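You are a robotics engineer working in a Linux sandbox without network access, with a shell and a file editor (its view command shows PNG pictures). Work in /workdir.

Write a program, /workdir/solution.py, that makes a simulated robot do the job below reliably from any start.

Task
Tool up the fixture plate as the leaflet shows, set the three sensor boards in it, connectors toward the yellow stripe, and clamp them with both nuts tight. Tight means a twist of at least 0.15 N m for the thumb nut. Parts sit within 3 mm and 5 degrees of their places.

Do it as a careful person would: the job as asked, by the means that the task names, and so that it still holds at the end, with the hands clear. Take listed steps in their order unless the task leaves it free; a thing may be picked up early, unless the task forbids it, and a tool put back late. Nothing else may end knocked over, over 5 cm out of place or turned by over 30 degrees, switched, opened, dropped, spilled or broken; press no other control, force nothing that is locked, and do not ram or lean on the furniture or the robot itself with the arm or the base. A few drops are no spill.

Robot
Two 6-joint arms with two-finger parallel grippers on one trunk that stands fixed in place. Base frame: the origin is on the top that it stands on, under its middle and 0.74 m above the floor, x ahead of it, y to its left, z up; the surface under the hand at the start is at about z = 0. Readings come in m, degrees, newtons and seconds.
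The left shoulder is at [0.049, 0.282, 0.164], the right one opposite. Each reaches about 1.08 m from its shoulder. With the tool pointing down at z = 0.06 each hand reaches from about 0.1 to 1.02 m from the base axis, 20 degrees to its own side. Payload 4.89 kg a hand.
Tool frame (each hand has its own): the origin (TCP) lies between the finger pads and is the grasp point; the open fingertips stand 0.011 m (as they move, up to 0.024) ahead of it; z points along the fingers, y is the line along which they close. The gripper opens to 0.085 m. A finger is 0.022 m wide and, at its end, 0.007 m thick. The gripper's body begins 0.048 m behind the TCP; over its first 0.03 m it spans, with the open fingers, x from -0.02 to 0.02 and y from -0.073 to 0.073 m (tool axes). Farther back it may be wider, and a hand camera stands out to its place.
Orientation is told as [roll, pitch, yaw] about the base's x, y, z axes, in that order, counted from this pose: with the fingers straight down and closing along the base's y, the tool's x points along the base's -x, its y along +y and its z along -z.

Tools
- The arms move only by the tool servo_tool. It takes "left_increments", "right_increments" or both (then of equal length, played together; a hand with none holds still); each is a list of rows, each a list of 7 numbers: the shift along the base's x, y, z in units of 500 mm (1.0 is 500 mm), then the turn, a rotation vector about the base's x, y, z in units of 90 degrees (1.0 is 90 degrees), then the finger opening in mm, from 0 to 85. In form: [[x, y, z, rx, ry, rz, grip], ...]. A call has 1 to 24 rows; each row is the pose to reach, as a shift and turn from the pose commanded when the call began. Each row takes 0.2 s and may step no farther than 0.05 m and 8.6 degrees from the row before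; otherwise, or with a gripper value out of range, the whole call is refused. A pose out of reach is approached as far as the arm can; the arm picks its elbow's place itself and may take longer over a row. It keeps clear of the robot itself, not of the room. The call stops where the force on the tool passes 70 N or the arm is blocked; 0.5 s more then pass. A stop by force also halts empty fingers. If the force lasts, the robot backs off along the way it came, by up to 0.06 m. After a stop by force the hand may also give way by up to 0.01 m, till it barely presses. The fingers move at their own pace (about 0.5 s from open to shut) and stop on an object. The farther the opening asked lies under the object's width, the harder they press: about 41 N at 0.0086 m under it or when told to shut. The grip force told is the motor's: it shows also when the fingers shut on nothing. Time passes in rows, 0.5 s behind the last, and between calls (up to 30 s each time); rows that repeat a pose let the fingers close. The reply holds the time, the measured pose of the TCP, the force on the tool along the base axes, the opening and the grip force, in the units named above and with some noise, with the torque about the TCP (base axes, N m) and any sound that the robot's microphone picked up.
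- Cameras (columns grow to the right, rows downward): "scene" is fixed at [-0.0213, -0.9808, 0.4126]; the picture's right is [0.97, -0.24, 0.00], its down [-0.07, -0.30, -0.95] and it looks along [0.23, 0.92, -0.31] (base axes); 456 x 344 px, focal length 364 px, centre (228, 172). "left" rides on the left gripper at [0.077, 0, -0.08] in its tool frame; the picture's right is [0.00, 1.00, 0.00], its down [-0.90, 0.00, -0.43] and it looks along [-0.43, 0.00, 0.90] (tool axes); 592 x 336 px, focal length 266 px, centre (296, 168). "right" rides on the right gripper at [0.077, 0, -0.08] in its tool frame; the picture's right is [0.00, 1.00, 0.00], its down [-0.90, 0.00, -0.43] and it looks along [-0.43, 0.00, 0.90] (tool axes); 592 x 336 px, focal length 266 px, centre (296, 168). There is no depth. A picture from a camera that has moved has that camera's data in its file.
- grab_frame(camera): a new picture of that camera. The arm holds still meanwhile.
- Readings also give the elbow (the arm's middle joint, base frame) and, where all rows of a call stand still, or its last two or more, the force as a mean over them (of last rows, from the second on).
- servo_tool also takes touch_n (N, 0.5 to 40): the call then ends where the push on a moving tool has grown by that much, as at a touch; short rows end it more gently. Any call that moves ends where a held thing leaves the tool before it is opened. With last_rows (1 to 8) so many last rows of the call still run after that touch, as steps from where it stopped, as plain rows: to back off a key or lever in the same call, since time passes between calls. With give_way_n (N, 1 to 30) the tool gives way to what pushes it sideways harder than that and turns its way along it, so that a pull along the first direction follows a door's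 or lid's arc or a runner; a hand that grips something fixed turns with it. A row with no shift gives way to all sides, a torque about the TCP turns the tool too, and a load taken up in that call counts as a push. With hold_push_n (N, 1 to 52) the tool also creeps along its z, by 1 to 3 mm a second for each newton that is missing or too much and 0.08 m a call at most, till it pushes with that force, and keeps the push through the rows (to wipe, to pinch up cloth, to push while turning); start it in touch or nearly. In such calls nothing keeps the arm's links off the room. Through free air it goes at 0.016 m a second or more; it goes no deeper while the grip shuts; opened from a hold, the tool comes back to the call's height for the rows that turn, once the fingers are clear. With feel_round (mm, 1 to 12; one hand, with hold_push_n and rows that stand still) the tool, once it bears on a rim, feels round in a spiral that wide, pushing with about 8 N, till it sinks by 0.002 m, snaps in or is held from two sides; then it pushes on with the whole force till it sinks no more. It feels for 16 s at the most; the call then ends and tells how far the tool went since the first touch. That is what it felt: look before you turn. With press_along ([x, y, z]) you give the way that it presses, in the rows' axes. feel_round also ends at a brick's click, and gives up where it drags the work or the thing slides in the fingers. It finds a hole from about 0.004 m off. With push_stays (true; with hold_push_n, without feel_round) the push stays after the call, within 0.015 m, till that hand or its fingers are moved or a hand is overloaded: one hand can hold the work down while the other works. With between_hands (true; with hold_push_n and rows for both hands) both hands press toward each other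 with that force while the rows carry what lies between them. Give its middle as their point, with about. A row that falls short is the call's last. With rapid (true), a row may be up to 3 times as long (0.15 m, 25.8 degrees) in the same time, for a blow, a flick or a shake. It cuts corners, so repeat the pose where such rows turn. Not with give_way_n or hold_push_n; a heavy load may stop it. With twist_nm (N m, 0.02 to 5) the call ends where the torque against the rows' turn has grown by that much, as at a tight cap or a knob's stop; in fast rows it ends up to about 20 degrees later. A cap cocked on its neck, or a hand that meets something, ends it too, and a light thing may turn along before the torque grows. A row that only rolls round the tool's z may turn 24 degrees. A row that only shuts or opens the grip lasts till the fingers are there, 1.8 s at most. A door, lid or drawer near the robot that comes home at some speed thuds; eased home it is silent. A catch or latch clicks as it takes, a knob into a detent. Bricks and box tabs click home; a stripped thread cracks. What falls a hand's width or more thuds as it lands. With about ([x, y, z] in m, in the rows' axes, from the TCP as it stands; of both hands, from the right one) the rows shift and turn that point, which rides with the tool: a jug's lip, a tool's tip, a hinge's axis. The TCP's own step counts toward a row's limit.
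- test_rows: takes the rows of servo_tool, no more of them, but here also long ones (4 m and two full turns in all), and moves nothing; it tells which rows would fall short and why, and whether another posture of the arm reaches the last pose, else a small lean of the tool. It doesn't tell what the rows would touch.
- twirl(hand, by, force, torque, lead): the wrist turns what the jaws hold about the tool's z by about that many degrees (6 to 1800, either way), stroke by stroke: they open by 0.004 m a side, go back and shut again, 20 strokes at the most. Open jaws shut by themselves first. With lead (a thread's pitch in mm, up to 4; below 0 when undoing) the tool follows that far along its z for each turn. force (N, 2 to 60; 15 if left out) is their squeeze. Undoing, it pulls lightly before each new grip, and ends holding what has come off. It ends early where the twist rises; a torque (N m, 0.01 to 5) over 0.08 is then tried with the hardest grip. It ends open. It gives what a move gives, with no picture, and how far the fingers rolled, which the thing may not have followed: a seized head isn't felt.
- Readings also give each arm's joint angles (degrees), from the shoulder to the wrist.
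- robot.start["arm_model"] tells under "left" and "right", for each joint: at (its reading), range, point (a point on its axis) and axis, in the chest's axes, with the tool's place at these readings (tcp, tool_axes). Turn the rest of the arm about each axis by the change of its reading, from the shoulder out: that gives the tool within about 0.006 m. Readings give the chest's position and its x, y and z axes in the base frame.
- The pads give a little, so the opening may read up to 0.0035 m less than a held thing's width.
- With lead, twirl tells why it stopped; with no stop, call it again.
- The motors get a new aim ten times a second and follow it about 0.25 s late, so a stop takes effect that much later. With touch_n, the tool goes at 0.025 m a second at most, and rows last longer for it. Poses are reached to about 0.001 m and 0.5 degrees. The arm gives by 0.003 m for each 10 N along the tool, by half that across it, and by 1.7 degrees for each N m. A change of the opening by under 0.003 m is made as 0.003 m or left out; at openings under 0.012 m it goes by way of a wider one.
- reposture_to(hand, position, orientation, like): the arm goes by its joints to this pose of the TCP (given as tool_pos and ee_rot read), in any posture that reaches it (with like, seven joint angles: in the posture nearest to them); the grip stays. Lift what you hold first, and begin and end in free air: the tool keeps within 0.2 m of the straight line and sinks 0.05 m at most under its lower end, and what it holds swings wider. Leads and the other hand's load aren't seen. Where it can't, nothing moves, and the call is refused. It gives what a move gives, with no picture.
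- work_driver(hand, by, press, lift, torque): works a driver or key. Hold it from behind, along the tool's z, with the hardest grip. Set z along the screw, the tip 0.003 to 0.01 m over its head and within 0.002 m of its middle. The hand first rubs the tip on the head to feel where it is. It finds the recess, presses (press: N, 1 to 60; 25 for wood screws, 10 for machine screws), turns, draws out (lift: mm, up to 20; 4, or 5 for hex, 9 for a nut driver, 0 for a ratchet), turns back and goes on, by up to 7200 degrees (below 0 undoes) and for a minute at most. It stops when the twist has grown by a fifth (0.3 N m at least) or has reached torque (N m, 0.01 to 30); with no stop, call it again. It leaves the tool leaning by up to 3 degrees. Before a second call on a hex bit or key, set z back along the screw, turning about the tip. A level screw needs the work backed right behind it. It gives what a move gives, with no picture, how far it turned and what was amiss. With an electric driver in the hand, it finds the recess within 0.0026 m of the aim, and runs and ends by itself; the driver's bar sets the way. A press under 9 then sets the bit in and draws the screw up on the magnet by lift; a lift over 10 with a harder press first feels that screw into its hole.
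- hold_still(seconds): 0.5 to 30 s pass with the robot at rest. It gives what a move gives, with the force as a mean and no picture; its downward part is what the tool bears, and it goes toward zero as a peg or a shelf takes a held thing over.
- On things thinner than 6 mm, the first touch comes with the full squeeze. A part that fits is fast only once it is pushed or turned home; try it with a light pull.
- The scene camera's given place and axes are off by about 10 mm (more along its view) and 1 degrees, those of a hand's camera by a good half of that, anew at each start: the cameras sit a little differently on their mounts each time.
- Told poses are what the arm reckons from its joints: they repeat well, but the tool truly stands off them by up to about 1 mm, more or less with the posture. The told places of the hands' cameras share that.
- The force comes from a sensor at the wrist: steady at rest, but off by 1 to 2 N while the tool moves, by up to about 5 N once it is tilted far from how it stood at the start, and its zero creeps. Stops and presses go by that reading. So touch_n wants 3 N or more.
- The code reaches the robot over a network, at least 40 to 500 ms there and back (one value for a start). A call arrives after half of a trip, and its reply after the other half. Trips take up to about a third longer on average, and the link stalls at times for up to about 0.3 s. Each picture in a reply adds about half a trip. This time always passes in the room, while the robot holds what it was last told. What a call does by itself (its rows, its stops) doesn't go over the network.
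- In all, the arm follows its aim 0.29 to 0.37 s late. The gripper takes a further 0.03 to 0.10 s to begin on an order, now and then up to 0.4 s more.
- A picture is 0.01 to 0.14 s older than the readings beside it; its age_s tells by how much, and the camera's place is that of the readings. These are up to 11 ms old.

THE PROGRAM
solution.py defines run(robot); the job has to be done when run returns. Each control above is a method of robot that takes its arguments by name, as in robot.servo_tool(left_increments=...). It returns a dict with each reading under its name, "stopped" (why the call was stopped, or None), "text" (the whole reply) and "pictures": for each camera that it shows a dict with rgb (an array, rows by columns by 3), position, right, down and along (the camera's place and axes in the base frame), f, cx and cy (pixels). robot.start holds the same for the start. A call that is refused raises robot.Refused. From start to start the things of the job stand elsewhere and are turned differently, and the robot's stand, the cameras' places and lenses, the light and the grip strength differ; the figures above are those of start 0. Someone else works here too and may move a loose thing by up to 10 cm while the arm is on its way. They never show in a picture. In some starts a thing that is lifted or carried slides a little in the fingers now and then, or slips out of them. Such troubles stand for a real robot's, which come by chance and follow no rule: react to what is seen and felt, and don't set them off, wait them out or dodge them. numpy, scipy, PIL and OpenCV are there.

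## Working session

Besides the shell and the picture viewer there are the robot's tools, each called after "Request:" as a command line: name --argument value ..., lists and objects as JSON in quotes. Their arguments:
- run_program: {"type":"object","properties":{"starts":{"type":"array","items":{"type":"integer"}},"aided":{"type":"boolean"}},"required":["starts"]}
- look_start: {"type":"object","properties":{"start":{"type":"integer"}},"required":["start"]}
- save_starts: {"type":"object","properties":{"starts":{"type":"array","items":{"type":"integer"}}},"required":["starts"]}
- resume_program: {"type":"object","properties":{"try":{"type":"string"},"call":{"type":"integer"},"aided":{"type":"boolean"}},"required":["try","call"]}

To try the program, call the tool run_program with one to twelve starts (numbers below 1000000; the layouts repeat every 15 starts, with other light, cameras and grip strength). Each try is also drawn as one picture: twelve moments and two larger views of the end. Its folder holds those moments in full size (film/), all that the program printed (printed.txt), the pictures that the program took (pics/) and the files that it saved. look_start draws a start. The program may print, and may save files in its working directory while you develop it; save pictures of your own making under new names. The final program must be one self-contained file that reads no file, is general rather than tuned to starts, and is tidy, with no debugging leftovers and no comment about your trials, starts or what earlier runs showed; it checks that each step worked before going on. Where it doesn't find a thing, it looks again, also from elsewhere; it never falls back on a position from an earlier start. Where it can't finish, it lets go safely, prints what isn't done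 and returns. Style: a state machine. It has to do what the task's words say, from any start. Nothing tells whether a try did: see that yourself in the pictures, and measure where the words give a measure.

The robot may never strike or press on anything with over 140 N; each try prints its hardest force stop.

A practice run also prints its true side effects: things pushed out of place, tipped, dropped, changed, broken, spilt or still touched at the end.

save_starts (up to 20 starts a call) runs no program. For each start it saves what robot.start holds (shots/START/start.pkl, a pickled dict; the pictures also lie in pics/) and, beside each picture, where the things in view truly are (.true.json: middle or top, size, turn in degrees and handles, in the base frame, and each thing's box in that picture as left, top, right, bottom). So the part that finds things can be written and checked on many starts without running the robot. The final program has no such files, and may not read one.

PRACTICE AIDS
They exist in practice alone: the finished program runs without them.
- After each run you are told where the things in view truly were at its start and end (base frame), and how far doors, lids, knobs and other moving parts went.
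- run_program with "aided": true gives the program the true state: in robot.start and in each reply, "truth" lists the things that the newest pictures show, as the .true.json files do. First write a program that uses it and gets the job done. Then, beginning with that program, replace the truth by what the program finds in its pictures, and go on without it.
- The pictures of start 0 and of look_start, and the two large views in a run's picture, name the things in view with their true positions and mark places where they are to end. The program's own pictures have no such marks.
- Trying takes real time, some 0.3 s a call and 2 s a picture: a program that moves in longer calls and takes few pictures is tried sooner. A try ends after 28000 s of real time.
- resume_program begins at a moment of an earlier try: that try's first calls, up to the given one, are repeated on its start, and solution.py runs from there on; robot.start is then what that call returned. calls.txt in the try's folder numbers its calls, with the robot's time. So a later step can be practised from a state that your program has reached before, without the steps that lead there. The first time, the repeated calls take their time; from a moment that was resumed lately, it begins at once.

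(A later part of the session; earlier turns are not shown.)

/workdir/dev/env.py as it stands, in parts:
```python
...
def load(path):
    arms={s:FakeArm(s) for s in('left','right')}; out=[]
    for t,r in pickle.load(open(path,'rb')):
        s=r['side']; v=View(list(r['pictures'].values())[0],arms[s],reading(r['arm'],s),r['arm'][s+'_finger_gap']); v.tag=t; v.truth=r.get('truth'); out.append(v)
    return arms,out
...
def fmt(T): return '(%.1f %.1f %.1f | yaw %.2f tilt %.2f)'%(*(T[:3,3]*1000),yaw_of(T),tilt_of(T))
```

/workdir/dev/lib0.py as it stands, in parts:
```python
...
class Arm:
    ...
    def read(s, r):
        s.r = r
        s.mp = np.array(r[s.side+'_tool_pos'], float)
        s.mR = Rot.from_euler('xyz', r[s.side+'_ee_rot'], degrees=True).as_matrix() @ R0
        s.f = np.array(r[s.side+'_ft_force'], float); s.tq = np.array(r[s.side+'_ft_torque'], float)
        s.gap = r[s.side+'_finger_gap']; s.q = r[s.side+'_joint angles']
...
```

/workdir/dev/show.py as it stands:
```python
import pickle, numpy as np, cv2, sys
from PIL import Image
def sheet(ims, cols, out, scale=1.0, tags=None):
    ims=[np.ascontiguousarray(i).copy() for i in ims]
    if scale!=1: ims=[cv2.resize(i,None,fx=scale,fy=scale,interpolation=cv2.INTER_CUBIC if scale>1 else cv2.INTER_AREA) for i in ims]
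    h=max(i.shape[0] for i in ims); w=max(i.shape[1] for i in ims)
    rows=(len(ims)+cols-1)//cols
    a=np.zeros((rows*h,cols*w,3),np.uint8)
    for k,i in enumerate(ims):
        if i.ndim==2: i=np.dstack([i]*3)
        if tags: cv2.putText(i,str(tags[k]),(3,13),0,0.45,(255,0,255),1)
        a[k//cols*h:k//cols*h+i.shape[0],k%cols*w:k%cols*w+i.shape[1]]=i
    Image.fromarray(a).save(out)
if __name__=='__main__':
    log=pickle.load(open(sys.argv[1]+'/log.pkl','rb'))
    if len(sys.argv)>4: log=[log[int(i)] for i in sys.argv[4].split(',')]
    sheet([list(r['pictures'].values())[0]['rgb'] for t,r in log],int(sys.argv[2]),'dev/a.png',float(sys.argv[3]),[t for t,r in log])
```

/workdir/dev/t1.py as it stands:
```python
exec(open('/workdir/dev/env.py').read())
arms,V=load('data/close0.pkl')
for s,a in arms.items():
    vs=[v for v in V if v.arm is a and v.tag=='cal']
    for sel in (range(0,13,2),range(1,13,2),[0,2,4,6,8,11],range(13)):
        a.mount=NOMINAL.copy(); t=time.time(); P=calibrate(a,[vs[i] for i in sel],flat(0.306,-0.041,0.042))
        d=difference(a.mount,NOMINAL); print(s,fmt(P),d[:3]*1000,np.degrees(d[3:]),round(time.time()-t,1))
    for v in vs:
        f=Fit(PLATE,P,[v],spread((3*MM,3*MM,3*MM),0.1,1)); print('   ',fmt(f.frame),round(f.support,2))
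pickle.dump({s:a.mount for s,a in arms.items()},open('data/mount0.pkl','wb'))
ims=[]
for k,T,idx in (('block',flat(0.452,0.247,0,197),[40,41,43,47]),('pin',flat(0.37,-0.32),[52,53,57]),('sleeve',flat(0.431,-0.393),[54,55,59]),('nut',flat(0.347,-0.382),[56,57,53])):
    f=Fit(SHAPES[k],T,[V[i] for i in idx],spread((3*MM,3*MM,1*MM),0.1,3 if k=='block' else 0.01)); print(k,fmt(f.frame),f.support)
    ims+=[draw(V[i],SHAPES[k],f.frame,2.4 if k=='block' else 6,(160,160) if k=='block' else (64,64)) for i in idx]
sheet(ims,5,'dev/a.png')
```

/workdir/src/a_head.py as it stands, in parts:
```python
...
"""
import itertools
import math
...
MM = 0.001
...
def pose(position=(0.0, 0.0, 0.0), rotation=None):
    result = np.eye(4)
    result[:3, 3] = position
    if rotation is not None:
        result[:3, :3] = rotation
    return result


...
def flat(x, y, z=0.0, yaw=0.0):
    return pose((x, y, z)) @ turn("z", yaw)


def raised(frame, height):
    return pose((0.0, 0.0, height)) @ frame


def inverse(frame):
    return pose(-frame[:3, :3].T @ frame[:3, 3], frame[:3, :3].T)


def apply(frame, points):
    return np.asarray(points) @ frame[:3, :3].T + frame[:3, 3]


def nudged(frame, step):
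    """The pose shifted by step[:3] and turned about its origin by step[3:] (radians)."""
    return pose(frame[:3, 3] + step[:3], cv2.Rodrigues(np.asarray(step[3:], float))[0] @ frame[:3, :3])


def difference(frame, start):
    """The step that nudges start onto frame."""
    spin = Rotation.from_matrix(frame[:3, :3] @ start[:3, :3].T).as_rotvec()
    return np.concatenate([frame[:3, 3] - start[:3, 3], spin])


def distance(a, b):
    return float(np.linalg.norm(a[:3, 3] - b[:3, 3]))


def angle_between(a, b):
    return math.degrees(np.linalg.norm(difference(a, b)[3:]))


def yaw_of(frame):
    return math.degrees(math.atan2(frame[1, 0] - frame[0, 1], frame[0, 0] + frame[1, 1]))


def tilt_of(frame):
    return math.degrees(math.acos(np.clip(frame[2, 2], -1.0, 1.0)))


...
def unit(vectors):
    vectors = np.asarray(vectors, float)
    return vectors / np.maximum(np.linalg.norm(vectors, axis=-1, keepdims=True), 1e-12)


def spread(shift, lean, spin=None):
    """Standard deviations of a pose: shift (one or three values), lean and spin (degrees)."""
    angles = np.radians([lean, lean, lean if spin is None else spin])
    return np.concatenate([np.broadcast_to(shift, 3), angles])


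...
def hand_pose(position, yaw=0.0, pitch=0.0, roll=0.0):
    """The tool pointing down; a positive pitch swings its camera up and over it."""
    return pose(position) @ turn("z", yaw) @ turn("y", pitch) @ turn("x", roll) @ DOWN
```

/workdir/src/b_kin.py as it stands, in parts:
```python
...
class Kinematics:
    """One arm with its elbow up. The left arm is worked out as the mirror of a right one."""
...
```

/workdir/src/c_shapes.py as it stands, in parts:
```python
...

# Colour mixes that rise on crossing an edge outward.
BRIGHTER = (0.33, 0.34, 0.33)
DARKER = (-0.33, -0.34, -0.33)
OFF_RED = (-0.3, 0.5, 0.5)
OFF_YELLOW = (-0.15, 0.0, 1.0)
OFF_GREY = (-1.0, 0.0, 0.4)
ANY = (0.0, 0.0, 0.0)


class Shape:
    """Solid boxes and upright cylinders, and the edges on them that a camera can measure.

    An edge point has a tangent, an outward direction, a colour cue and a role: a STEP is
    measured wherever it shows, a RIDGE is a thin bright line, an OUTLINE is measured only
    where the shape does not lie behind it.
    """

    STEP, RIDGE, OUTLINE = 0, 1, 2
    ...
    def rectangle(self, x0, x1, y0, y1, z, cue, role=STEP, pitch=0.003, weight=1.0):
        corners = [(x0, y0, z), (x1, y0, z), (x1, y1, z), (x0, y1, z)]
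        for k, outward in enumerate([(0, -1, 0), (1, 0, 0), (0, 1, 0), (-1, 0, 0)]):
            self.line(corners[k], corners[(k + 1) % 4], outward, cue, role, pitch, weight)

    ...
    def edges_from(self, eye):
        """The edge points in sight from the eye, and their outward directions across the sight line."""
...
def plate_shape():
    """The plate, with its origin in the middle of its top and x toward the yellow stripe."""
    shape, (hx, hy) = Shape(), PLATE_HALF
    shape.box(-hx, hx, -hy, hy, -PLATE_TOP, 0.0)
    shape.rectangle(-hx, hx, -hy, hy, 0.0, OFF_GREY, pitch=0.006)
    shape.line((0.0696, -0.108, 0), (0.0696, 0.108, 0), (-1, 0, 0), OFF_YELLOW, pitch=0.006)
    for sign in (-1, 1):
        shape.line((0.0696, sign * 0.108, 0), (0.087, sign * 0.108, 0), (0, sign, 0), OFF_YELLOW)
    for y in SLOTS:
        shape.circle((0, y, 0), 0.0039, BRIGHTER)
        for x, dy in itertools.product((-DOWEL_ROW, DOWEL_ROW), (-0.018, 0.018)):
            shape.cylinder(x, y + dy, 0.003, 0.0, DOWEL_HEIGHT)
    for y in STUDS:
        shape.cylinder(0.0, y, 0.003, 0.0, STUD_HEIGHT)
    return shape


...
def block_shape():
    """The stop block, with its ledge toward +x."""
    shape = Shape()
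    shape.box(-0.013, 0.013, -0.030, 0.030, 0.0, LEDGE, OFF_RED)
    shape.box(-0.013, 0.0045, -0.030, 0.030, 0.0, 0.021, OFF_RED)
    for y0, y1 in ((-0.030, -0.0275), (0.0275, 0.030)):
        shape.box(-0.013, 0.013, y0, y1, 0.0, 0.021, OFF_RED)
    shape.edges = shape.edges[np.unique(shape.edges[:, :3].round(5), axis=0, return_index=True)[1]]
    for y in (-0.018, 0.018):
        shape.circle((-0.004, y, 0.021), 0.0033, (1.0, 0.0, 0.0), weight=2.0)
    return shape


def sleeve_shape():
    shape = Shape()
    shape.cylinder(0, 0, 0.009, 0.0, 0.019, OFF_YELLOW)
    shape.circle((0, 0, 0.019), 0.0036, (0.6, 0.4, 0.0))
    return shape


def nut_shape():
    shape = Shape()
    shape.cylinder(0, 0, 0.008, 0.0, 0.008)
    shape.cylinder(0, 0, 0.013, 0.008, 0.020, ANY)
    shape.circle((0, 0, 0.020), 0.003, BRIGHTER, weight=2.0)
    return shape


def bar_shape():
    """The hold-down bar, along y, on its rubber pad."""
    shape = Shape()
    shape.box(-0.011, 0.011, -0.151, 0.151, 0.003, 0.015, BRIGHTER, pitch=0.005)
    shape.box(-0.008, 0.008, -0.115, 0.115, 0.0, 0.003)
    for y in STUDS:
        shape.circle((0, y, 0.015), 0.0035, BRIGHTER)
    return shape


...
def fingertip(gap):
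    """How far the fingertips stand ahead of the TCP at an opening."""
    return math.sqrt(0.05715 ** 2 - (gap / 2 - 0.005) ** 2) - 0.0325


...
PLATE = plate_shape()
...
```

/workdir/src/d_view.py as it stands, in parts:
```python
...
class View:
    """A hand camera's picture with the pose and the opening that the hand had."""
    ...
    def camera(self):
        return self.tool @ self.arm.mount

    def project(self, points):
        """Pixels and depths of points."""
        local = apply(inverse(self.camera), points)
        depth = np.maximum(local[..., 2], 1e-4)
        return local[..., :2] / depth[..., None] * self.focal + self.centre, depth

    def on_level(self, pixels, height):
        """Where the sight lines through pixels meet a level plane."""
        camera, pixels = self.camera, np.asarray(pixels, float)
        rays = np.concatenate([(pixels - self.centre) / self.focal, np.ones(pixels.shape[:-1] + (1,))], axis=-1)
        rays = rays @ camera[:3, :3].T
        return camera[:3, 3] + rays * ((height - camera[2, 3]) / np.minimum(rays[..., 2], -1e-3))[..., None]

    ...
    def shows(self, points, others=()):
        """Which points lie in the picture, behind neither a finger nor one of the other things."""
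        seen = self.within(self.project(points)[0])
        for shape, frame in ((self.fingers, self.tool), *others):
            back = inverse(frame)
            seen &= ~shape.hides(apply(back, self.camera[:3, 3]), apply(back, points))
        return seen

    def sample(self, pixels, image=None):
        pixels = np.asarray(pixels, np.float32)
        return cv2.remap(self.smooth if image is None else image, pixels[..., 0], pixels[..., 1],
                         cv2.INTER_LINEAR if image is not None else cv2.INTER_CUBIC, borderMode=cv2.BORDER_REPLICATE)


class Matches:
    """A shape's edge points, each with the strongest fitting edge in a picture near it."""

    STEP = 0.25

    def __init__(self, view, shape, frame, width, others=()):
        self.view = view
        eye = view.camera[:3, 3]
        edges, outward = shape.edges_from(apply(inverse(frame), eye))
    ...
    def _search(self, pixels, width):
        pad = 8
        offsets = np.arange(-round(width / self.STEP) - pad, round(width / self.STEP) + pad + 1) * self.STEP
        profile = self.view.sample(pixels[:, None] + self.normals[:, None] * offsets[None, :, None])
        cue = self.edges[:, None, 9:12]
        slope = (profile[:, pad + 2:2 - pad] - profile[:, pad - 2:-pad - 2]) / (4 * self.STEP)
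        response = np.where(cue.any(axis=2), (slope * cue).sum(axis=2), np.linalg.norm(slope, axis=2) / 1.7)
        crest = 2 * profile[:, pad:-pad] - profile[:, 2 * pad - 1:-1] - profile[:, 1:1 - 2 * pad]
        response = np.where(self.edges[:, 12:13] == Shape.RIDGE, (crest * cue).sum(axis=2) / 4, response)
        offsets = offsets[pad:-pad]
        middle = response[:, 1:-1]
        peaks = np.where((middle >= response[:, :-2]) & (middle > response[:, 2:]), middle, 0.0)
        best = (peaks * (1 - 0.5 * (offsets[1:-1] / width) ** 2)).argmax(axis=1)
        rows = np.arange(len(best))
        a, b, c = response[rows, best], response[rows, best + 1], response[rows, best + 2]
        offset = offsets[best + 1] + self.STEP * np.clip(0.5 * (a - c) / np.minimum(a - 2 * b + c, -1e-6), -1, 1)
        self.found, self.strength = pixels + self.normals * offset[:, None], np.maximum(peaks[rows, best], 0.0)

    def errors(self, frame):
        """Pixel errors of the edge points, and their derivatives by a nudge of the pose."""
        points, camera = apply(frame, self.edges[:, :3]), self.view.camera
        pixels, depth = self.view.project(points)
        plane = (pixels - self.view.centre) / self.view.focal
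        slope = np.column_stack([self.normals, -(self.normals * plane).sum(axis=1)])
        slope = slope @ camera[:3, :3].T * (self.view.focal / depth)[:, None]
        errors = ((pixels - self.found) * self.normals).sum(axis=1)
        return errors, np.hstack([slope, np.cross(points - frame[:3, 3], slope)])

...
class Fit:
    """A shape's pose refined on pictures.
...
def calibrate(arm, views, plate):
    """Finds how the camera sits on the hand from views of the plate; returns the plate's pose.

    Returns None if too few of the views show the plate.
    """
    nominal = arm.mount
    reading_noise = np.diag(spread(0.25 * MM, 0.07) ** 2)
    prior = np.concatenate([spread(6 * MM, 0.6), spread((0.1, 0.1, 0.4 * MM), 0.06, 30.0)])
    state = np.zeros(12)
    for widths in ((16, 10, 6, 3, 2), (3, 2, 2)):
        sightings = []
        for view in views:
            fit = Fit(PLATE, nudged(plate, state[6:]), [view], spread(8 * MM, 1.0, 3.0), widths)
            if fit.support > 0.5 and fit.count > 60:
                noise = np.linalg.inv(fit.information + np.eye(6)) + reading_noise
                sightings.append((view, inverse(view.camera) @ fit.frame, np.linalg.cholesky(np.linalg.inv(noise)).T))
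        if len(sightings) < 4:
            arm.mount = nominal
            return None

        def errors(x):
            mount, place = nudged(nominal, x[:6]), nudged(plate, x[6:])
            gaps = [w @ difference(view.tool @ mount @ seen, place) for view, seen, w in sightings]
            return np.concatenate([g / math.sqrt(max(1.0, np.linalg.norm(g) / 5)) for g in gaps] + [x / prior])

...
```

View /workdir/dev/a.png

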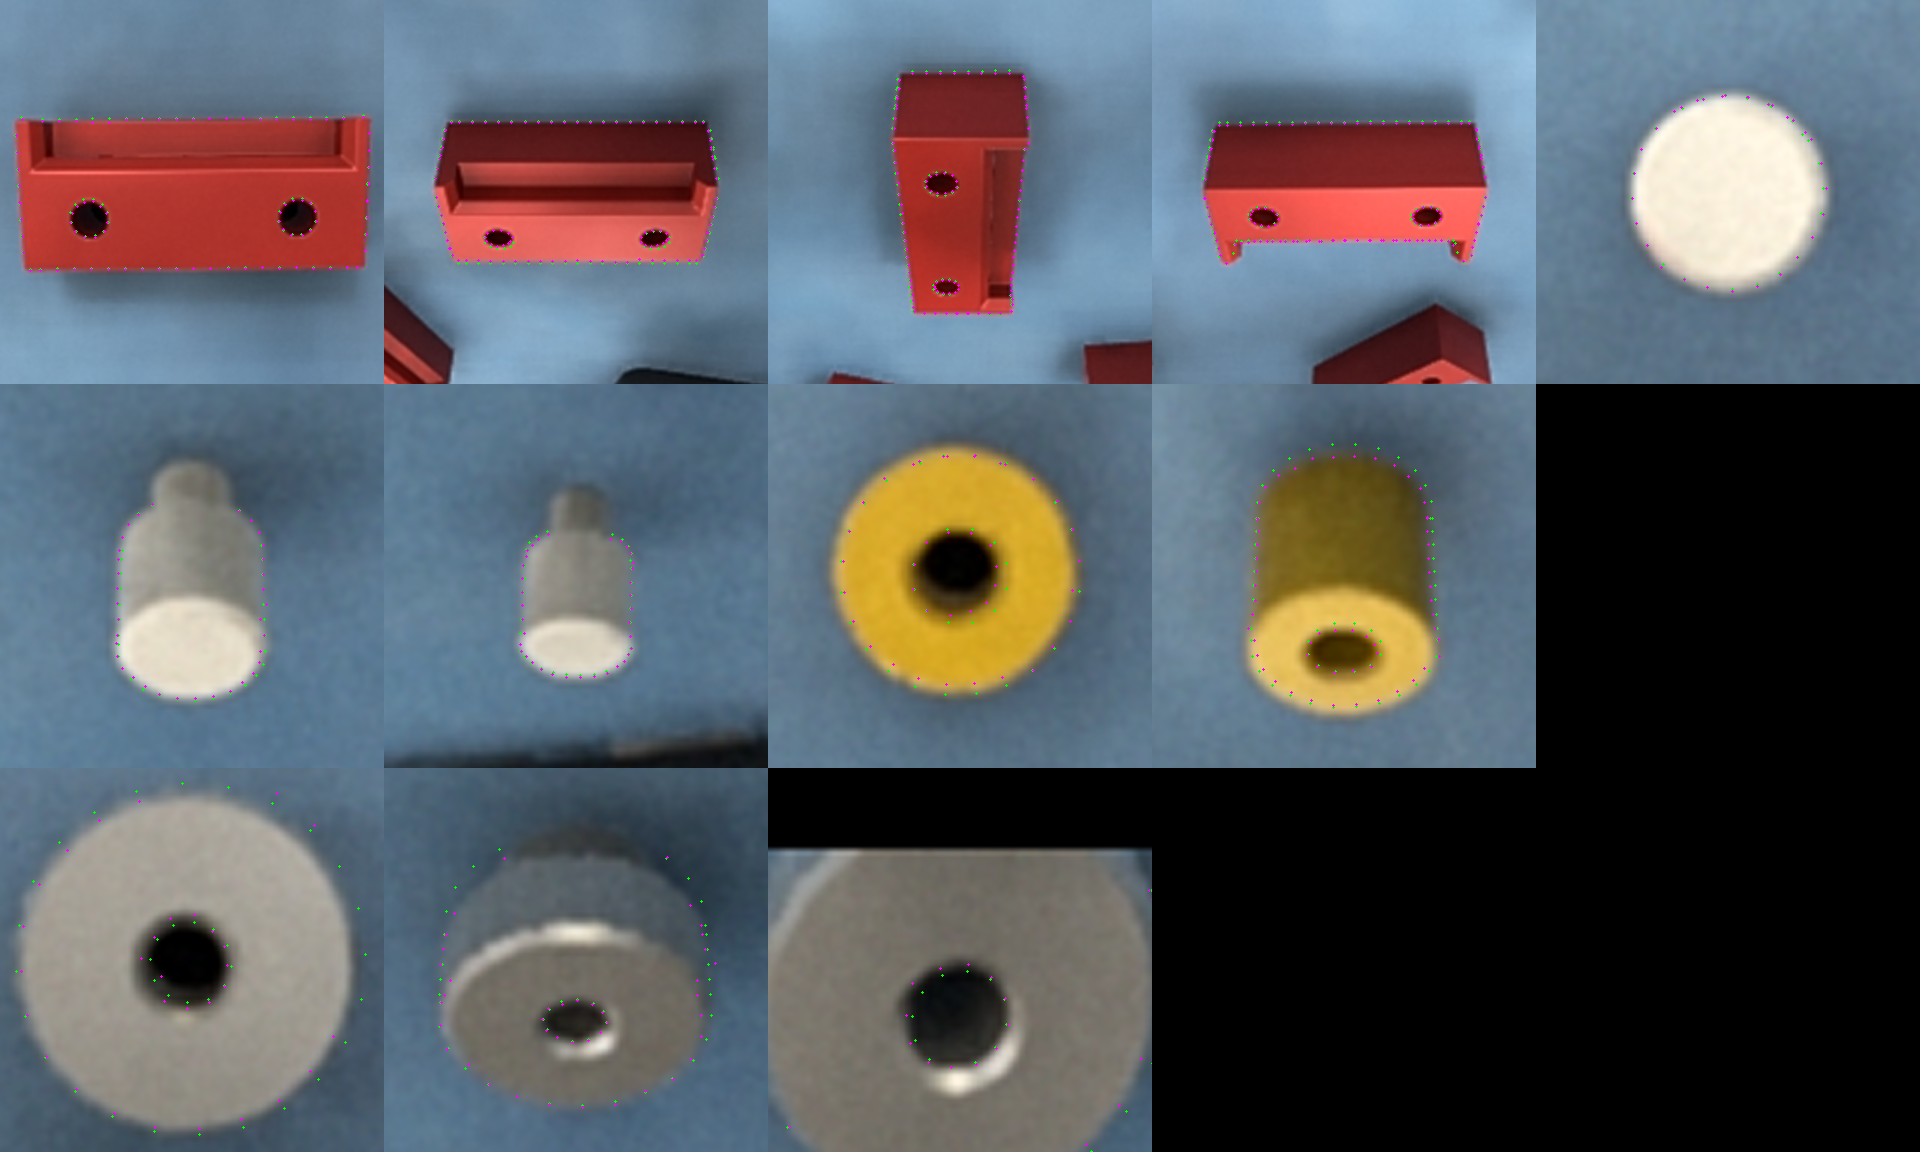

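```bash
cd /workdir; cat > dev/t2.py <<'E'
exec(open('/workdir/dev/env.py').read())
arms,V=load('data/close0.pkl')
M=pickle.load(open('data/mount0.pkl','rb'))
for s in arms: arms[s].mount=M[s]
for g in (1.0,1.6,2.2):
    for v in V:
        l=(v.rgb.astype('f4')/255)**g*255; v.smooth=cv2.GaussianBlur(l,(0,0),0.6)
    print('gamma',g)
    for s in arms:
        for i in ([1,0,5] if s=='left' else [21,20,25]):
            f=Fit(PLATE,flat(0.3045,-0.04,0.042),[V[i]],spread(3*MM,0.2,1)); m=f.matches[0]; e=-m.errors(f.frame)[0]; ok=f.hits>0.3
            E=m.edges
            print(' plate',i,fmt(f.frame),'x-edges %.2f y-edges %.2f stripe %.2f holes %.2f'%tuple(np.median(e[ok&k]) for k in ((abs(E[:,0])>0.088),(abs(E[:,1])>0.15),E[:,11]==1,abs(E[:,9]-0.33)<.01)))
    for k,T,idx in (('block',flat(0.452,0.247,0,197),[40,42,44,46]),('pin',flat(0.37,-0.32),[52,53]),('sleeve',flat(0.431,-0.393),[54,55]),('nut',flat(0.347,-0.382),[56,57])):
        for i in idx:
            f=Fit(SHAPES[k],T,[V[i]],spread((3*MM,3*MM,0.01*MM),0.01,3 if k=='block' else 0.01)); m=f.matches[0]; e=-m.errors(f.frame)[0]; ok=f.hits>0.2; E=m.edges
            print(' ',k,i,fmt(f.frame),'outline %.2f holes %.2f'%(np.median(e[ok&(E[:,12]==2)]),np.median(e[ok&(E[:,12]==0)]) if k!='pin' else 0))
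v=V[54]; print(v.rgb[134,266:284].T); v=V[40]; print(v.rgb[150,214:228].T); v=V[1]; print(v.rgb[100,82:96].T)
E
python3 dev/t2.py 2>&1 | grep -v Warn
```

```text
gamma 1.0
 plate 1 (304.8 -39.9 42.3 | yaw 0.10 tilt 0.19) x-edges -0.08 y-edges 0.08 stripe 0.02 holes 0.20
 plate 0 (304.2 -39.8 42.2 | yaw 0.05 tilt 0.19) x-edges 0.04 y-edges -0.01 stripe 0.05 holes -0.18
 plate 5 (304.0 -40.1 41.6 | yaw 0.17 tilt 0.16) x-edges -0.04 y-edges 0.05 stripe -0.12 holes -0.02
 plate 21 (304.9 -40.1 41.9 | yaw 0.07 tilt 0.09) x-edges -0.09 y-edges 0.08 stripe 0.02 holes -0.12
 plate 20 (304.9 -39.7 42.0 | yaw 0.04 tilt 0.08) x-edges -0.06 y-edges 0.04 stripe -0.25 holes -0.35
 plate 25 (304.9 -39.9 41.9 | yaw 0.05 tilt 0.11) x-edges -0.01 y-edges -0.01 stripe -0.16 holes -0.26
  block 40 (451.8 246.5 -0.0 | yaw -162.62 tilt 0.00) outline -0.07 holes -0.23
  block 42 (452.1 246.3 -0.0 | yaw -162.60 tilt 0.00) outline -0.11 holes -0.45
  block 44 (452.1 246.2 -0.0 | yaw -162.63 tilt 0.00) outline -0.09 holes -0.36
  block 46 (452.1 245.7 -0.0 | yaw -162.80 tilt 0.00) outline -0.56 holes -0.35
  pin 52 (369.8 -319.8 0.0 | yaw 0.00 tilt 0.00) outline 0.05 holes 0.00
  pin 53 (369.8 -320.7 -0.0 | yaw 0.00 tilt 0.00) outline -0.13 holes 0.00
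  sleeve 54 (431.7 -392.6 -0.0 | yaw -0.00 tilt 0.00) outline -0.19 holes -0.36
  sleeve 55 (432.1 -392.8 -0.0 | yaw 0.00 tilt 0.00) outline -0.37 holes -0.07
  nut 56 (347.3 -382.3 -0.0 | yaw 0.00 tilt 0.00) outline -1.26 holes 0.51
  nut 57 (346.8 -382.6 -0.0 | yaw 0.00 tilt 0.00) outline -0.21 holes -0.05
gamma 1.6
 plate 1 (304.8 -39.9 42.1 | yaw 0.11 tilt 0.17) x-edges -0.08 y-edges 0.14 stripe 0.35 holes 0.37
 plate 0 (304.1 -39.8 42.0 | yaw 0.06 tilt 0.13) x-edges 0.04 y-edges 0.02 stripe 0.22 holes 0.04
 plate 5 (303.9 -40.1 41.3 | yaw 0.18 tilt 0.10) x-edges -0.07 y-edges 0.10 stripe 0.13 holes 0.16
 plate 21 (304.9 -40.1 41.6 | yaw 0.07 tilt 0.07) x-edges -0.15 y-edges 0.18 stripe 0.17 holes 0.20
 plate 20 (304.8 -39.7 41.5 | yaw 0.03 tilt 0.05) x-edges -0.14 y-edges 0.10 stripe -0.04 holes -0.06
 plate 25 (304.8 -39.9 41.4 | yaw 0.04 tilt 0.10) x-edges -0.05 y-edges 0.03 stripe 0.08 holes 0.04
  block 40 (451.8 246.5 0.0 | yaw -162.60 tilt 0.00) outline -0.01 holes -0.05
  block 42 (452.1 246.3 -0.0 | yaw -162.59 tilt 0.00) outline -0.08 holes -0.18
  block 44 (452.2 246.2 -0.0 | yaw -162.65 tilt 0.00) outline -0.08 holes -0.13
  block 46 (452.2 245.7 -0.0 | yaw -162.78 tilt 0.00) outline -0.39 holes -0.16
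  pin 52 (369.8 -319.8 -0.0 | yaw 0.00 tilt 0.00) outline -0.12 holes 0.00
  pin 53 (369.8 -320.8 -0.0 | yaw 0.00 tilt 0.00) outline -0.19 holes 0.00
  sleeve 54 (431.7 -392.7 -0.0 | yaw 0.00 tilt 0.00) outline -0.24 holes -0.27
  sleeve 55 (431.9 -392.8 -0.0 | yaw 0.00 tilt 0.00) outline -0.22 holes 0.10
  nut 56 (347.5 -383.0 -0.0 | yaw -0.00 tilt 0.00) outline -0.08 holes 0.19
  nut 57 (346.8 -382.6 -0.0 | yaw 0.00 tilt 0.00) outline -0.16 holes 0.12
gamma 2.2
 plate 1 (304.7 -39.9 42.0 | yaw 0.12 tilt 0.13) x-edges -0.08 y-edges 0.17 stripe 0.47 holes 0.50
 plate 0 (304.1 -39.8 41.8 | yaw 0.07 tilt 0.15) x-edges 0.04 y-edges 0.04 stripe 0.50 holes 0.21
 plate 5 (303.9 -40.1 40.9 | yaw 0.20 tilt 0.10) x-edges -0.07 y-edges 0.14 stripe 0.35 holes 0.30
 plate 21 (304.8 -40.1 41.4 | yaw 0.05 tilt 0.10) x-edges -0.16 y-edges 0.22 stripe 0.31 holes 0.30
 plate 20 (304.7 -39.7 41.1 | yaw 0.03 tilt 0.07) x-edges -0.19 y-edges 0.18 stripe 0.21 holes 0.19
 plate 25 (304.7 -39.8 40.9 | yaw 0.02 tilt 0.16) x-edges -0.07 y-edges 0.07 stripe 0.25 holes 0.26
  block 40 (451.8 246.5 0.0 | yaw -162.57 tilt 0.00) outline 0.05 holes 0.05
  block 42 (452.1 246.3 -0.0 | yaw -162.55 tilt 0.00) outline -0.09 holes -0.01
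  block 44 (452.2 246.2 -0.0 | yaw -162.65 tilt 0.00) outline -0.07 holes 0.03
  block 46 (452.2 245.7 -0.0 | yaw -162.78 tilt 0.00) outline -0.32 holes -0.05
  pin 52 (369.8 -319.7 -0.0 | yaw -0.00 tilt 0.00) outline -0.21 holes 0.00
  pin 53 (369.7 -320.9 -0.0 | yaw 0.00 tilt 0.00) outline -0.23 holes 0.00
  sleeve 54 (431.6 -392.9 -0.0 | yaw 0.00 tilt 0.00) outline -0.26 holes -0.14
  sleeve 55 (431.7 -392.8 -0.0 | yaw 0.00 tilt 0.00) outline -0.17 holes 0.33
  nut 56 (346.6 -382.3 -0.0 | yaw 0.00 tilt 0.00) outline -0.50 holes 0.03
  nut 57 (346.7 -382.6 -0.0 | yaw 0.00 tilt 0.00) outline -0.14 holes 0.23
[[104 101  95  96  93  92  90  93 108 156 201 213 214 212 214 218 219 219]
 [130 126 119 118 118 115 111 109 112 141 170 171 168 165 167 172 171 171]
 [148 145 138 138 137 133 128 121 107 102  86  58  45  39  38  41  42  39]]
[[107 107 107 112 133 157 177 191 195 196 197 195 194 194]
 [134 134 133 132 127 102  74  63  61  62  63  61  61  62]
 [157 157 157 156 147 114  76  57  53  54  54  54  54  55]]
[[ 47  48  51  50  58 116 174 171 169 170 171 169 169 169]
 [ 61  62  64  61  64 116 169 166 163 163 164 162 162 162]
 [ 71  72  74  69  66 109 154 146 142 144 144 143 142 143]]
```

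```bash
cd /workdir; python3 - <<'E'
import re
s=open('src/d_view.py').read()
old=s[s.index("        cue = self.edges[:, None, 9:12]"):s.index("        offsets = offsets[pad:-pad]")]
new='''        cue = self.edges[:, None, 9:12]
        slope = (profile[:, pad + 2:2 - pad] - profile[:, pad - 2:-pad - 2]) / (4 * self.STEP)
        cued, light = (slope * cue).sum(axis=2), np.abs(slope @ BRIGHTER)
        by_hue = cued + np.clip(3 * cued, 0.0, light)
        unknown = light + 0.5 * np.abs(slope @ OFF_GREY)
        crest = (2 * profile[:, pad:-pad] - profile[:, 2 * pad - 1:-1] - profile[:, 1:1 - 2 * pad]) @ BRIGHTER / 4
        response = np.select([self.edges[:, 12:13] == Shape.RIDGE, ~cue.any(axis=2), np.abs(cue.sum(axis=2)) < 0.1],
                             [crest, unknown, by_hue], cued)
'''
s=s.replace(old,new)
s=s.replace("""    for widths in ((16, 10, 6, 3, 2), (3, 2, 2)):
        sightings = []
        for view in views:
            fit = Fit(PLATE, nudged(plate, state[6:]), [view], spread(8 * MM, 1.0, 3.0), widths)
            if fit.support > 0.5 and fit.count > 60:""","""    for widths, least in (((24, 16, 10, 6, 3, 2), 0.6), ((10, 6, 3, 2), 0.7), ((3, 2), 0.7)):
        sightings = []
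        for view in views:
            fit = Fit(PLATE, nudged(plate, state[6:]), [view], spread(10 * MM, 0.5, 3.0), widths)
            if fit.support > least and fit.count > 60:""")
open('src/d_view.py','w').write(s)
s=open('src/c_shapes.py').read()
old=s[s.index("# Colour mixes"):s.index("class Shape")]
s=s.replace(old,'''# Colour mixes that rise on crossing an edge outward.
BRIGHTER = (0.30, 0.59, 0.11)
DARKER = (-0.30, -0.59, -0.11)
OFF_RED = (-0.8, 0.4, 0.4)
OFF_YELLOW = (-0.4, -0.4, 0.8)
OFF_GREY = (-1.0, 0.0, 1.0)
ANY = (0.0, 0.0, 0.0)


''').replace("0.0033, (1.0, 0.0, 0.0), weight=2.0","0.0032, BRIGHTER, weight=2.0").replace("0.0036, (0.6, 0.4, 0.0))","0.0035, BRIGHTER)").replace("shape.rectangle(-hx, hx, -hy, hy, 0.0, OFF_GREY","shape.rectangle(-hx, hx, -hy, hy, 0.0, ANY").replace("0.013, 0.008, 0.020, ANY","0.0126, 0.008, 0.020, ANY")
open('src/c_shapes.py','w').write(s)
E
cat > src/e_arm.py <<'E'

# --------------------------------------------------------------------------------------
# Moving a hand
# --------------------------------------------------------------------------------------

class Arm:
    """One arm: its latest readings, and moves reckoned from them."""

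    ROW_SHIFT, ROW_TURN, ROWS = 0.045, 8.0, 20

    def __init__(self, robot, side):
        self.robot, self.side = robot, side
        self.sign = 1.0 if side == "left" else -1.0
        self.kinematics = Kinematics(robot.start, side)
        self.note(robot.start)
        self.opening = min(self.gap, 0.085)
        picture = robot.start["pictures"][side]
        axes = Rotation.from_matrix(np.column_stack([picture[k] for k in ("right", "down", "along")]))
        self.mount = inverse(self.tool) @ pose(picture["position"], axes.as_matrix())

    def note(self, reply):
        def reading(name):
            return np.array(reply[f"{self.side}_{name}"], float)

        lean = Rotation.from_euler("xyz", reading("ee_rot"), degrees=True).as_matrix()
        self.tool = pose(reading("tool_pos"), lean) @ DOWN
        self.angles = np.delete(reading("joint angles"), 2)
        self.force, self.torque = reading("ft_force"), reading("ft_torque")
        self.gap, self.squeeze = float(reading("finger_gap")), float(reading("grasp_force"))
        self.stopped = reply["stopped"]
        return reply

    def rows(self, targets):
        steps = [difference(target, self.tool) for target in targets]
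        scale = np.array([2.0] * 3 + [2 / math.pi] * 3)
        return {f"{self.side}_increments": [(step * scale).tolist() + [self.opening / MM] for step in steps]}

    def follow(self, targets, **options):
        """Goes through poses that lie a row apart; returns False if a call was stopped."""
        for first in range(0, len(targets), self.ROWS):
            self.note(self.robot.servo_tool(**self.rows(targets[first:first + self.ROWS]), **options))
            if self.stopped:
                return False
        return True

    def line(self, target, start=None, stride=ROW_SHIFT):
        start = self.tool if start is None else start
        step = difference(target, start)
        count = max(1, math.ceil(np.linalg.norm(step[:3]) / stride),
                    math.ceil(angle_between(target, start) / self.ROW_TURN))
        return [nudged(start, step * (k + 1) / count) for k in range(count)]

    def move(self, target, stride=ROW_SHIFT, rest=0, **options):
        return self.follow(self.line(target, stride=stride) + [target] * rest, **options)

    def settle(self, target, tolerance=0.2 * MM):
        """Works off what is left between the measured pose and the target."""
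        for _ in range(4):
            if distance(self.tool, target) < tolerance and angle_between(self.tool, target) < 0.15:
                break
            self.move(target)

    def grip(self, opening, **options):
        self.opening = float(np.clip(opening, 0.0, 0.085))
        return self.follow([self.tool], **options)

    def look(self):
        picture = self.robot.grab_frame(camera=self.side)["pictures"][self.side]
        return View(picture, self, self.tool, self.gap)

    def aimed(self, point, reach, yaw, pitch, row=0.12):
        """The tool pose that has a point at that reach from the camera, above the picture's middle."""
        tool = hand_pose((0, 0, 0), yaw, pitch)
        return pose(np.asarray(point) - apply(tool @ self.mount, reach * unit([0.0, -row, 1.0]))) @ tool

E
cat > dev/rec.py <<'E'

import pickle as _pk, traceback as _tb
class _Rec:
    def __init__(s, robot):
        s._r=robot; s.start=robot.start; s.Refused=robot.Refused; s.log=[('start',{},robot.start)]
    def __getattr__(s, name):
        f=getattr(s._r,name)
        def call(**kw):
            try: r=f(**kw)
            except s.Refused as e:
                s.log.append((name,kw,{'refused':str(e)})); print('REFUSED',name,e); raise
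            s.log.append((name,kw,r)); return r
        return call
_run=run
def run(robot):
    rec=_Rec(robot)
    try: _run(rec)
    finally: _pk.dump(rec.log,open('log.pkl','wb'))
E
cat > dev/build.sh <<'E'
#!/bin/bash
# usage: build.sh [tail.py]   (default: src/z_main.py + recorder); build.sh final
cd /workdir
if [ "$1" = final ]; then cat src/[a-z]_*.py > solution.py
elif [ -n "$1" ]; then cat src/[a-y]_*.py $1 dev/rec.py > solution.py
else cat src/[a-z]_*.py dev/hooks.py dev/rec.py > solution.py; fi
python3 -m py_compile solution.py && wc -l solution.py
E
chmod +x dev/build.sh
cat > dev/x1.py <<'E'
np.set_printoptions(precision=4,suppress=True,linewidth=200)
def fmt(T): return '(%.1f %.1f %.1f | yaw %.2f tilt %.2f)'%(*(T[:3,3]*1000),yaw_of(T),tilt_of(T))
def err(a,T): d=difference(a.tool,T); return np.r_[d[:3]*1000,np.degrees(d[3:])].round(2)
def run(robot):
    L,R=Arm(robot,'left'),Arm(robot,'right'); P={}
    for a in (L,R):
        a.move(hand_pose((a.tool[0,3]-0.05,a.tool[1,3],0.4))); a.move(hand_pose((0.35,0.55*a.sign,0.3)))
    for a in (L,R):
        vs=[]
        for dist,yaw,pitch in ((0.30,0,20),(0.24,0,-5),(0.26,-80,0),(0.26,-150,15),(0.26,-80,25),(0.26,70,10)):
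            a.move(a.aimed((0.305,-0.04,0.042),dist,yaw*a.sign,pitch),rest=1); vs.append(a.look())
        P[a.side]=calibrate(a,vs,flat(0.306,-0.041,0.042)); print(a.side,fmt(P[a.side]),a.mount[:3,3])
        if a is L: a.move(hand_pose((0.35,0.55*a.sign,0.3)))
    a=R
    for T in (hand_pose((0.305,0.0,0.12)),hand_pose((0.305,0.0,0.10)),hand_pose((0.305,0.0,0.09)),hand_pose((0.306,0.001,0.09)),hand_pose((0.16,-0.15,0.12),90)):
        a.move(T); print('move',err(a,T))
        for k in range(3): a.move(T); print('   again',err(a,T))
    for g in (85,60,50,26,14,0):
        a.grip(g*MM); a.settle(hand_pose((0.16,-0.15,fingertip(g*MM)+0.005),90))
        a.move(raised(a.tool,-0.010),stride=0.0005,touch_n=3); z=a.tool[2,3]; st=a.stopped
        f1=a.force; a.follow([a.tool]*3)
        print(g,a.gap,'model tip',round(fingertip(a.gap),4),'z',z,a.tool[2,3],f1,a.force, st if g==85 else '')
        a.move(raised(a.tool,0.015))
    a.move(hand_pose((0.16,-0.15,0.12),90)); a.move(hand_pose((0.305,0.0,0.12))); a.settle(hand_pose((0.305,0.0,0.042+0.029)))
    a.move(raised(a.tool,-0.010),stride=0.0005,touch_n=3); a.follow([a.tool]*3); print('plate',a.tool[2,3],a.force)
    a.move(raised(a.tool,0.08)); a.grip(0.085)
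    pickle.dump((L.mount,R.mount,P),open('cal.pkl','wb'))
import pickle
E
dev/build.sh dev/x1.py; python3 dev/t1.py | grep -v "^    ("
```

```text
719 solution.py
left (304.5 -39.9 42.2 | yaw 0.42 tilt 0.15) [-0.693   1.7498  7.4284] [ 0.2273  0.0574 -0.2601] 0.3Traceback (most recent call last):
  File "/workdir/dev/t1.py", line 7, in <module>
    d=difference(a.mount,NOMINAL); print(s,fmt(P),d[:3]*1000,np.degrees(d[3:]),round(time.time()-t,1))
                                           ~~~^^^
  File "<string>", line 25, in fmt
TypeError: 'NoneType' object is not subscriptable
```

Request:
run_program --starts '[0]' --aided true

```text
start 0: the program crashed; ended at 32 s after 16 calls; force stops 0; side effects: none; picture: runs/009_start0/film.png
truly, at the start (base frame, m): stop block middle [0.369, 0.203, 0.011], turned 153.0 degrees; sensor board middle [0.287, 0.456, 0.006], turned -47.0 degrees; support pin middle [0.37, -0.32, 0.012], turned 98.0 degrees; stop block middle [0.54, 0.203, 0.011], turned 36.0 degrees; stop block middle [0.452, 0.247, 0.011], turned 107.0 degrees; support pin middle [0.441, -0.493, 0.012], turned 16.0 degrees; stop block middle [0.356, 0.31, 0.011], turned 25.0 degrees; stop block middle [0.46, 0.388, 0.011], turned -97.0 degrees; sensor board middle [0.479, 0.054, 0.006], turned -29.0 degrees; hold-down bar middle [0.369, -0.235, 0.008], turned 3.0 degrees; spacer sleeve middle [0.431, -0.393, 0.01], turned 115.0 degrees; spacer sleeve middle [0.45, -0.156, 0.01], turned 66.0 degrees; thumb nut middle [0.347, -0.382, 0.01], turned -109.0 degrees; thumb nut middle [0.408, -0.064, 0.01], turned 159.0 degrees; leaflet middle [0.639, -0.078, 0.133], turned -89.0 degrees; black antistatic tote middle [0.61, 0.39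, 0.028], turned -90.0 degrees
truly, at the end (base frame, m): stop block middle [0.116, 0.295, 0.011], turned -84.0 degrees; stop block middle [0.369, 0.203, 0.011], turned 153.0 degrees; support pin middle [0.37, -0.32, 0.012], turned 98.0 degrees; stop block middle [0.54, 0.203, 0.011], turned 36.0 degrees; sensor board middle [0.178, 0.077, 0.006], turned -159.0 degrees; support pin middle [0.441, -0.493, 0.012], turned 16.0 degrees; sensor board middle [0.479, 0.054, 0.006], turned -29.0 degrees; hold-down bar middle [0.369, -0.235, 0.008], turned 3.0 degrees; spacer sleeve middle [0.431, -0.393, 0.01], turned 115.0 degrees; spacer sleeve middle [0.45, -0.156, 0.01], turned 66.0 degrees; thumb nut middle [0.347, -0.382, 0.01], turned -109.0 degrees; thumb nut middle [0.408, -0.064, 0.01], turned 159.0 degrees; leaflet middle [0.639, -0.078, 0.133], turned -89.0 degrees; pin holder middle [0.255, -0.385, 0.008], turned -90.0 degrees; board rest middle [0.265, 0.28, 0.009], turned -90.0 degrees; price list book middle [0.61, -0.46, 0.008], turned -84.0 degrees
Traceback (most recent call last):
  File "solution.py", line 718, in run
    try: _run(rec)
         ~~~~^^^^^
  File "solution.py", line 685, in run
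    P[a.side]=calibrate(a,vs,flat(0.306,-0.041,0.042)); print(a.side,fmt(P[a.side]),a.mount[:3,3])
                                                                     ~~~^^^^^^^^^^^
  File "solution.py", line 675, in fmt
    def fmt(T): return '(%.1f %.1f %.1f | yaw %.2f tilt %.2f)'%(*(T[:3,3]*1000),yaw_of(T),tilt_of(T))
                                                                  ~^^^^^^
TypeError: 'NoneType' object is not subscriptable
```

```bash
cd /workdir; python3 - <<'E'
s=open('src/d_view.py').read()
old=s[s.index("class Matches:"):s.index("    def errors(self, frame):")]
new='''def edge_response(slopes, cues):
    """How well colour slopes across an edge agree with its cue."""
    cued, light = (slopes * cues).sum(axis=-1), np.abs(slopes @ BRIGHTER)
    by_hue = cued + np.clip(3 * cued, 0.0, light)
    unknown = light + 0.5 * np.abs(slopes @ OFF_GREY)
    return np.select([~cues.any(axis=-1), np.abs(cues.sum(axis=-1)) < 0.1], [unknown, by_hue], cued)


def edges_in_view(view, shape, frame, others=()):
    """A shape's edge points that a picture shows, their pixels and their outward normals."""
    eye = view.camera[:3, 3]
    edges, outward = shape.edges_from(apply(inverse(frame), eye))
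    points, outward = apply(frame, edges[:, :3]), outward @ frame[:3, :3].T
    pixels, depth = view.project(points)
    margin, lift = outward * (depth * 2.5 / view.focal)[:, None], unit(eye - points) * MM
    seen = view.shows(points + margin + lift, others) & view.shows(points - margin + lift, others)
    return edges[seen], pixels[seen], unit(view.project(points[seen] + 1e-4 * outward[seen])[0] - pixels[seen])


def slide(view, shape, frame, reach, others=(), most=120):
    """Slides a shape over its level by up to reach pixels to where its edges fit best.

    Returns a score from 0 to 1 and the pose.
    """
    edges, pixels, normals = edges_in_view(view, shape, frame, others)
    if len(edges) < 8:
        return 0.0, frame
    some = np.unique(np.linspace(0, len(edges) - 1, most).round().astype(int))
    edges, pixels, normals = edges[some], pixels[some].round().astype(int), normals[some].astype(np.float32)
    shifts = np.arange(-reach, reach + 1)
    rows = np.clip(pixels[:, 1, None, None] + shifts[:, None], 0, view.rgb.shape[0] - 1)
    columns = np.clip(pixels[:, 0, None, None] + shifts, 0, view.rgb.shape[1] - 1)
    slopes = sum(view.slopes[k][rows, columns] * normals[:, k, None, None, None] for k in (0, 1))
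    response = edge_response(slopes, edges[:, None, None, 9:12].astype(np.float32))
    ridge = edges[:, 12] == Shape.RIDGE
    response[ridge] = view.crests[rows[ridge], columns[ridge]]
    scores = np.average(np.tanh(np.maximum(response, 0.0) / 15.0), axis=0, weights=edges[:, 13])
    row, column = np.unravel_index(scores.argmax(), scores.shape)
    middle, height = pixels.mean(axis=0), apply(frame, edges[:, :3])[:, 2].mean()
    shift = view.on_level(middle + (shifts[column], shifts[row]), height) - view.on_level(middle, height)
    return float(scores.max()), pose(shift) @ frame


class Matches:
    """A shape's edge points, each with the strongest fitting edge in a picture near it."""

    STEP = 0.25

    def __init__(self, view, shape, frame, width, others=()):
        self.view = view
        self.edges, pixels, self.normals = edges_in_view(view, shape, frame, others)
        self.found, self.strength = pixels, np.zeros(len(pixels))
        if len(pixels):
            self._search(pixels, width)

    def _search(self, pixels, width):
        pad = 8
        offsets = np.arange(-round(width / self.STEP) - pad, round(width / self.STEP) + pad + 1) * self.STEP
        profile = self.view.sample(pixels[:, None] + self.normals[:, None] * offsets[None, :, None])
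        slopes = (profile[:, pad + 2:2 - pad] - profile[:, pad - 2:-pad - 2]) / (4 * self.STEP)
        crests = (2 * profile[:, pad:-pad] - profile[:, 2 * pad - 1:-1] - profile[:, 1:1 - 2 * pad]) @ BRIGHTER / 4
        response = np.where(self.edges[:, 12:13] == Shape.RIDGE, crests,
                            edge_response(slopes, self.edges[:, None, 9:12]))
        offsets, middle = offsets[pad:-pad], response[:, 1:-1]
        peaks = np.where((middle >= response[:, :-2]) & (middle > response[:, 2:]), middle, 0.0)
        best = (peaks * (1 - 0.5 * (offsets[1:-1] / width) ** 2)).argmax(axis=1)
        rows = np.arange(len(best))
        a, b, c = response[rows, best], response[rows, best + 1], response[rows, best + 2]
        offset = offsets[best + 1] + self.STEP * np.clip(0.5 * (a - c) / np.minimum(a - 2 * b + c, -1e-6), -1, 1)
        self.found, self.strength = pixels + self.normals * offset[:, None], np.maximum(peaks[rows, best], 0.0)

'''
s=s.replace(old,new)
s=s.replace('''    def project(self, points):
        """Pixels and depths''','''    @functools.cached_property
    def slopes(self):
        return [cv2.Sobel(self.smooth, cv2.CV_32F, 1 - k, k, ksize=3) / 8 for k in (0, 1)]

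    @functools.cached_property
    def crests(self):
        return cv2.morphologyEx(self.smooth @ np.float32(BRIGHTER), cv2.MORPH_TOPHAT, np.ones((5, 5))) / 2

    def project(self, points):
        """Pixels and depths''')
s=s.replace("""    for widths, least in (((24, 16, 10, 6, 3, 2), 0.6), ((10, 6, 3, 2), 0.7), ((3, 2), 0.7)):
        sightings = []
        for view in views:
            fit = Fit(PLATE, nudged(plate, state[6:]), [view], spread(10 * MM, 0.5, 3.0), widths)
            if fit.support > least and fit.count > 60:""","""    for reach in (26, 6):
        sightings = []
        for view in views:
            start = slide(view, PLATE, nudged(plate, state[6:]), reach)[1]
            fit = Fit(PLATE, start, [view], spread(10 * MM, 0.5, 3.0), (8, 6, 4, 3, 2))
            if fit.support > 0.65 and fit.count > 60:""")
open('src/d_view.py','w').write(s)
s=open('src/a_head.py').read().replace("import itertools","import functools\nimport itertools"); open('src/a_head.py','w').write(s)
s=open('src/c_shapes.py').read().replace("shape.rectangle(-hx, hx, -hy, hy, 0.0, ANY","shape.rectangle(-hx, hx, -hy, hy, 0.0, DARKER"); open('src/c_shapes.py','w').write(s)
E
dev/build.sh dev/x1.py; python3 dev/t1.py | grep -v "^    ("
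```

```text
759 solution.py
left (305.6 -40.8 42.1 | yaw 0.17 tilt 0.04) [-0.9952  0.487   1.7154] [ 0.0809  0.1652 -0.1544] 0.5
left (305.6 -40.7 42.0 | yaw -0.41 tilt 0.05) [-0.4146  0.7731  2.1191] [-0.0507  0.1052  0.4115] 0.4
left (305.6 -40.7 42.0 | yaw 0.09 tilt 0.06) [-0.7706  0.2726  1.7867] [ 0.0322  0.1422 -0.0739] 0.3
left (305.6 -40.9 42.2 | yaw -0.05 tilt 0.07) [-0.76    0.2833  1.5763] [-0.0179  0.1267  0.0543] 0.7
right (305.0 -40.0 42.0 | yaw -0.00 tilt 0.05) [-1.5009  1.0664  0.3341] [0.2184 0.0639 0.4663] 0.5
right (304.9 -40.0 42.0 | yaw 0.11 tilt 0.04) [-1.4975  1.1399  0.3413] [0.2549 0.1181 0.3581] 0.4
right (305.0 -40.0 42.0 | yaw 0.05 tilt 0.06) [-1.4304  1.167   0.3198] [0.2636 0.0694 0.4147] 0.4
right (304.9 -40.0 42.1 | yaw 0.05 tilt 0.05) [-1.5118  1.1663  0.2767] [0.2473 0.0912 0.4219] 0.8
block (452.4 246.5 3.0 | yaw -162.95 tilt 0.09) 0.5040414791658294
pin (369.9 -319.8 -0.5 | yaw 0.00 tilt 0.01) 0.9211205477374811
sleeve (431.4 -393.0 0.2 | yaw -0.00 tilt 0.01) 0.8195715530653453
nut (347.2 -382.0 -0.6 | yaw -0.00 tilt 0.01) 0.7324353463274773
```

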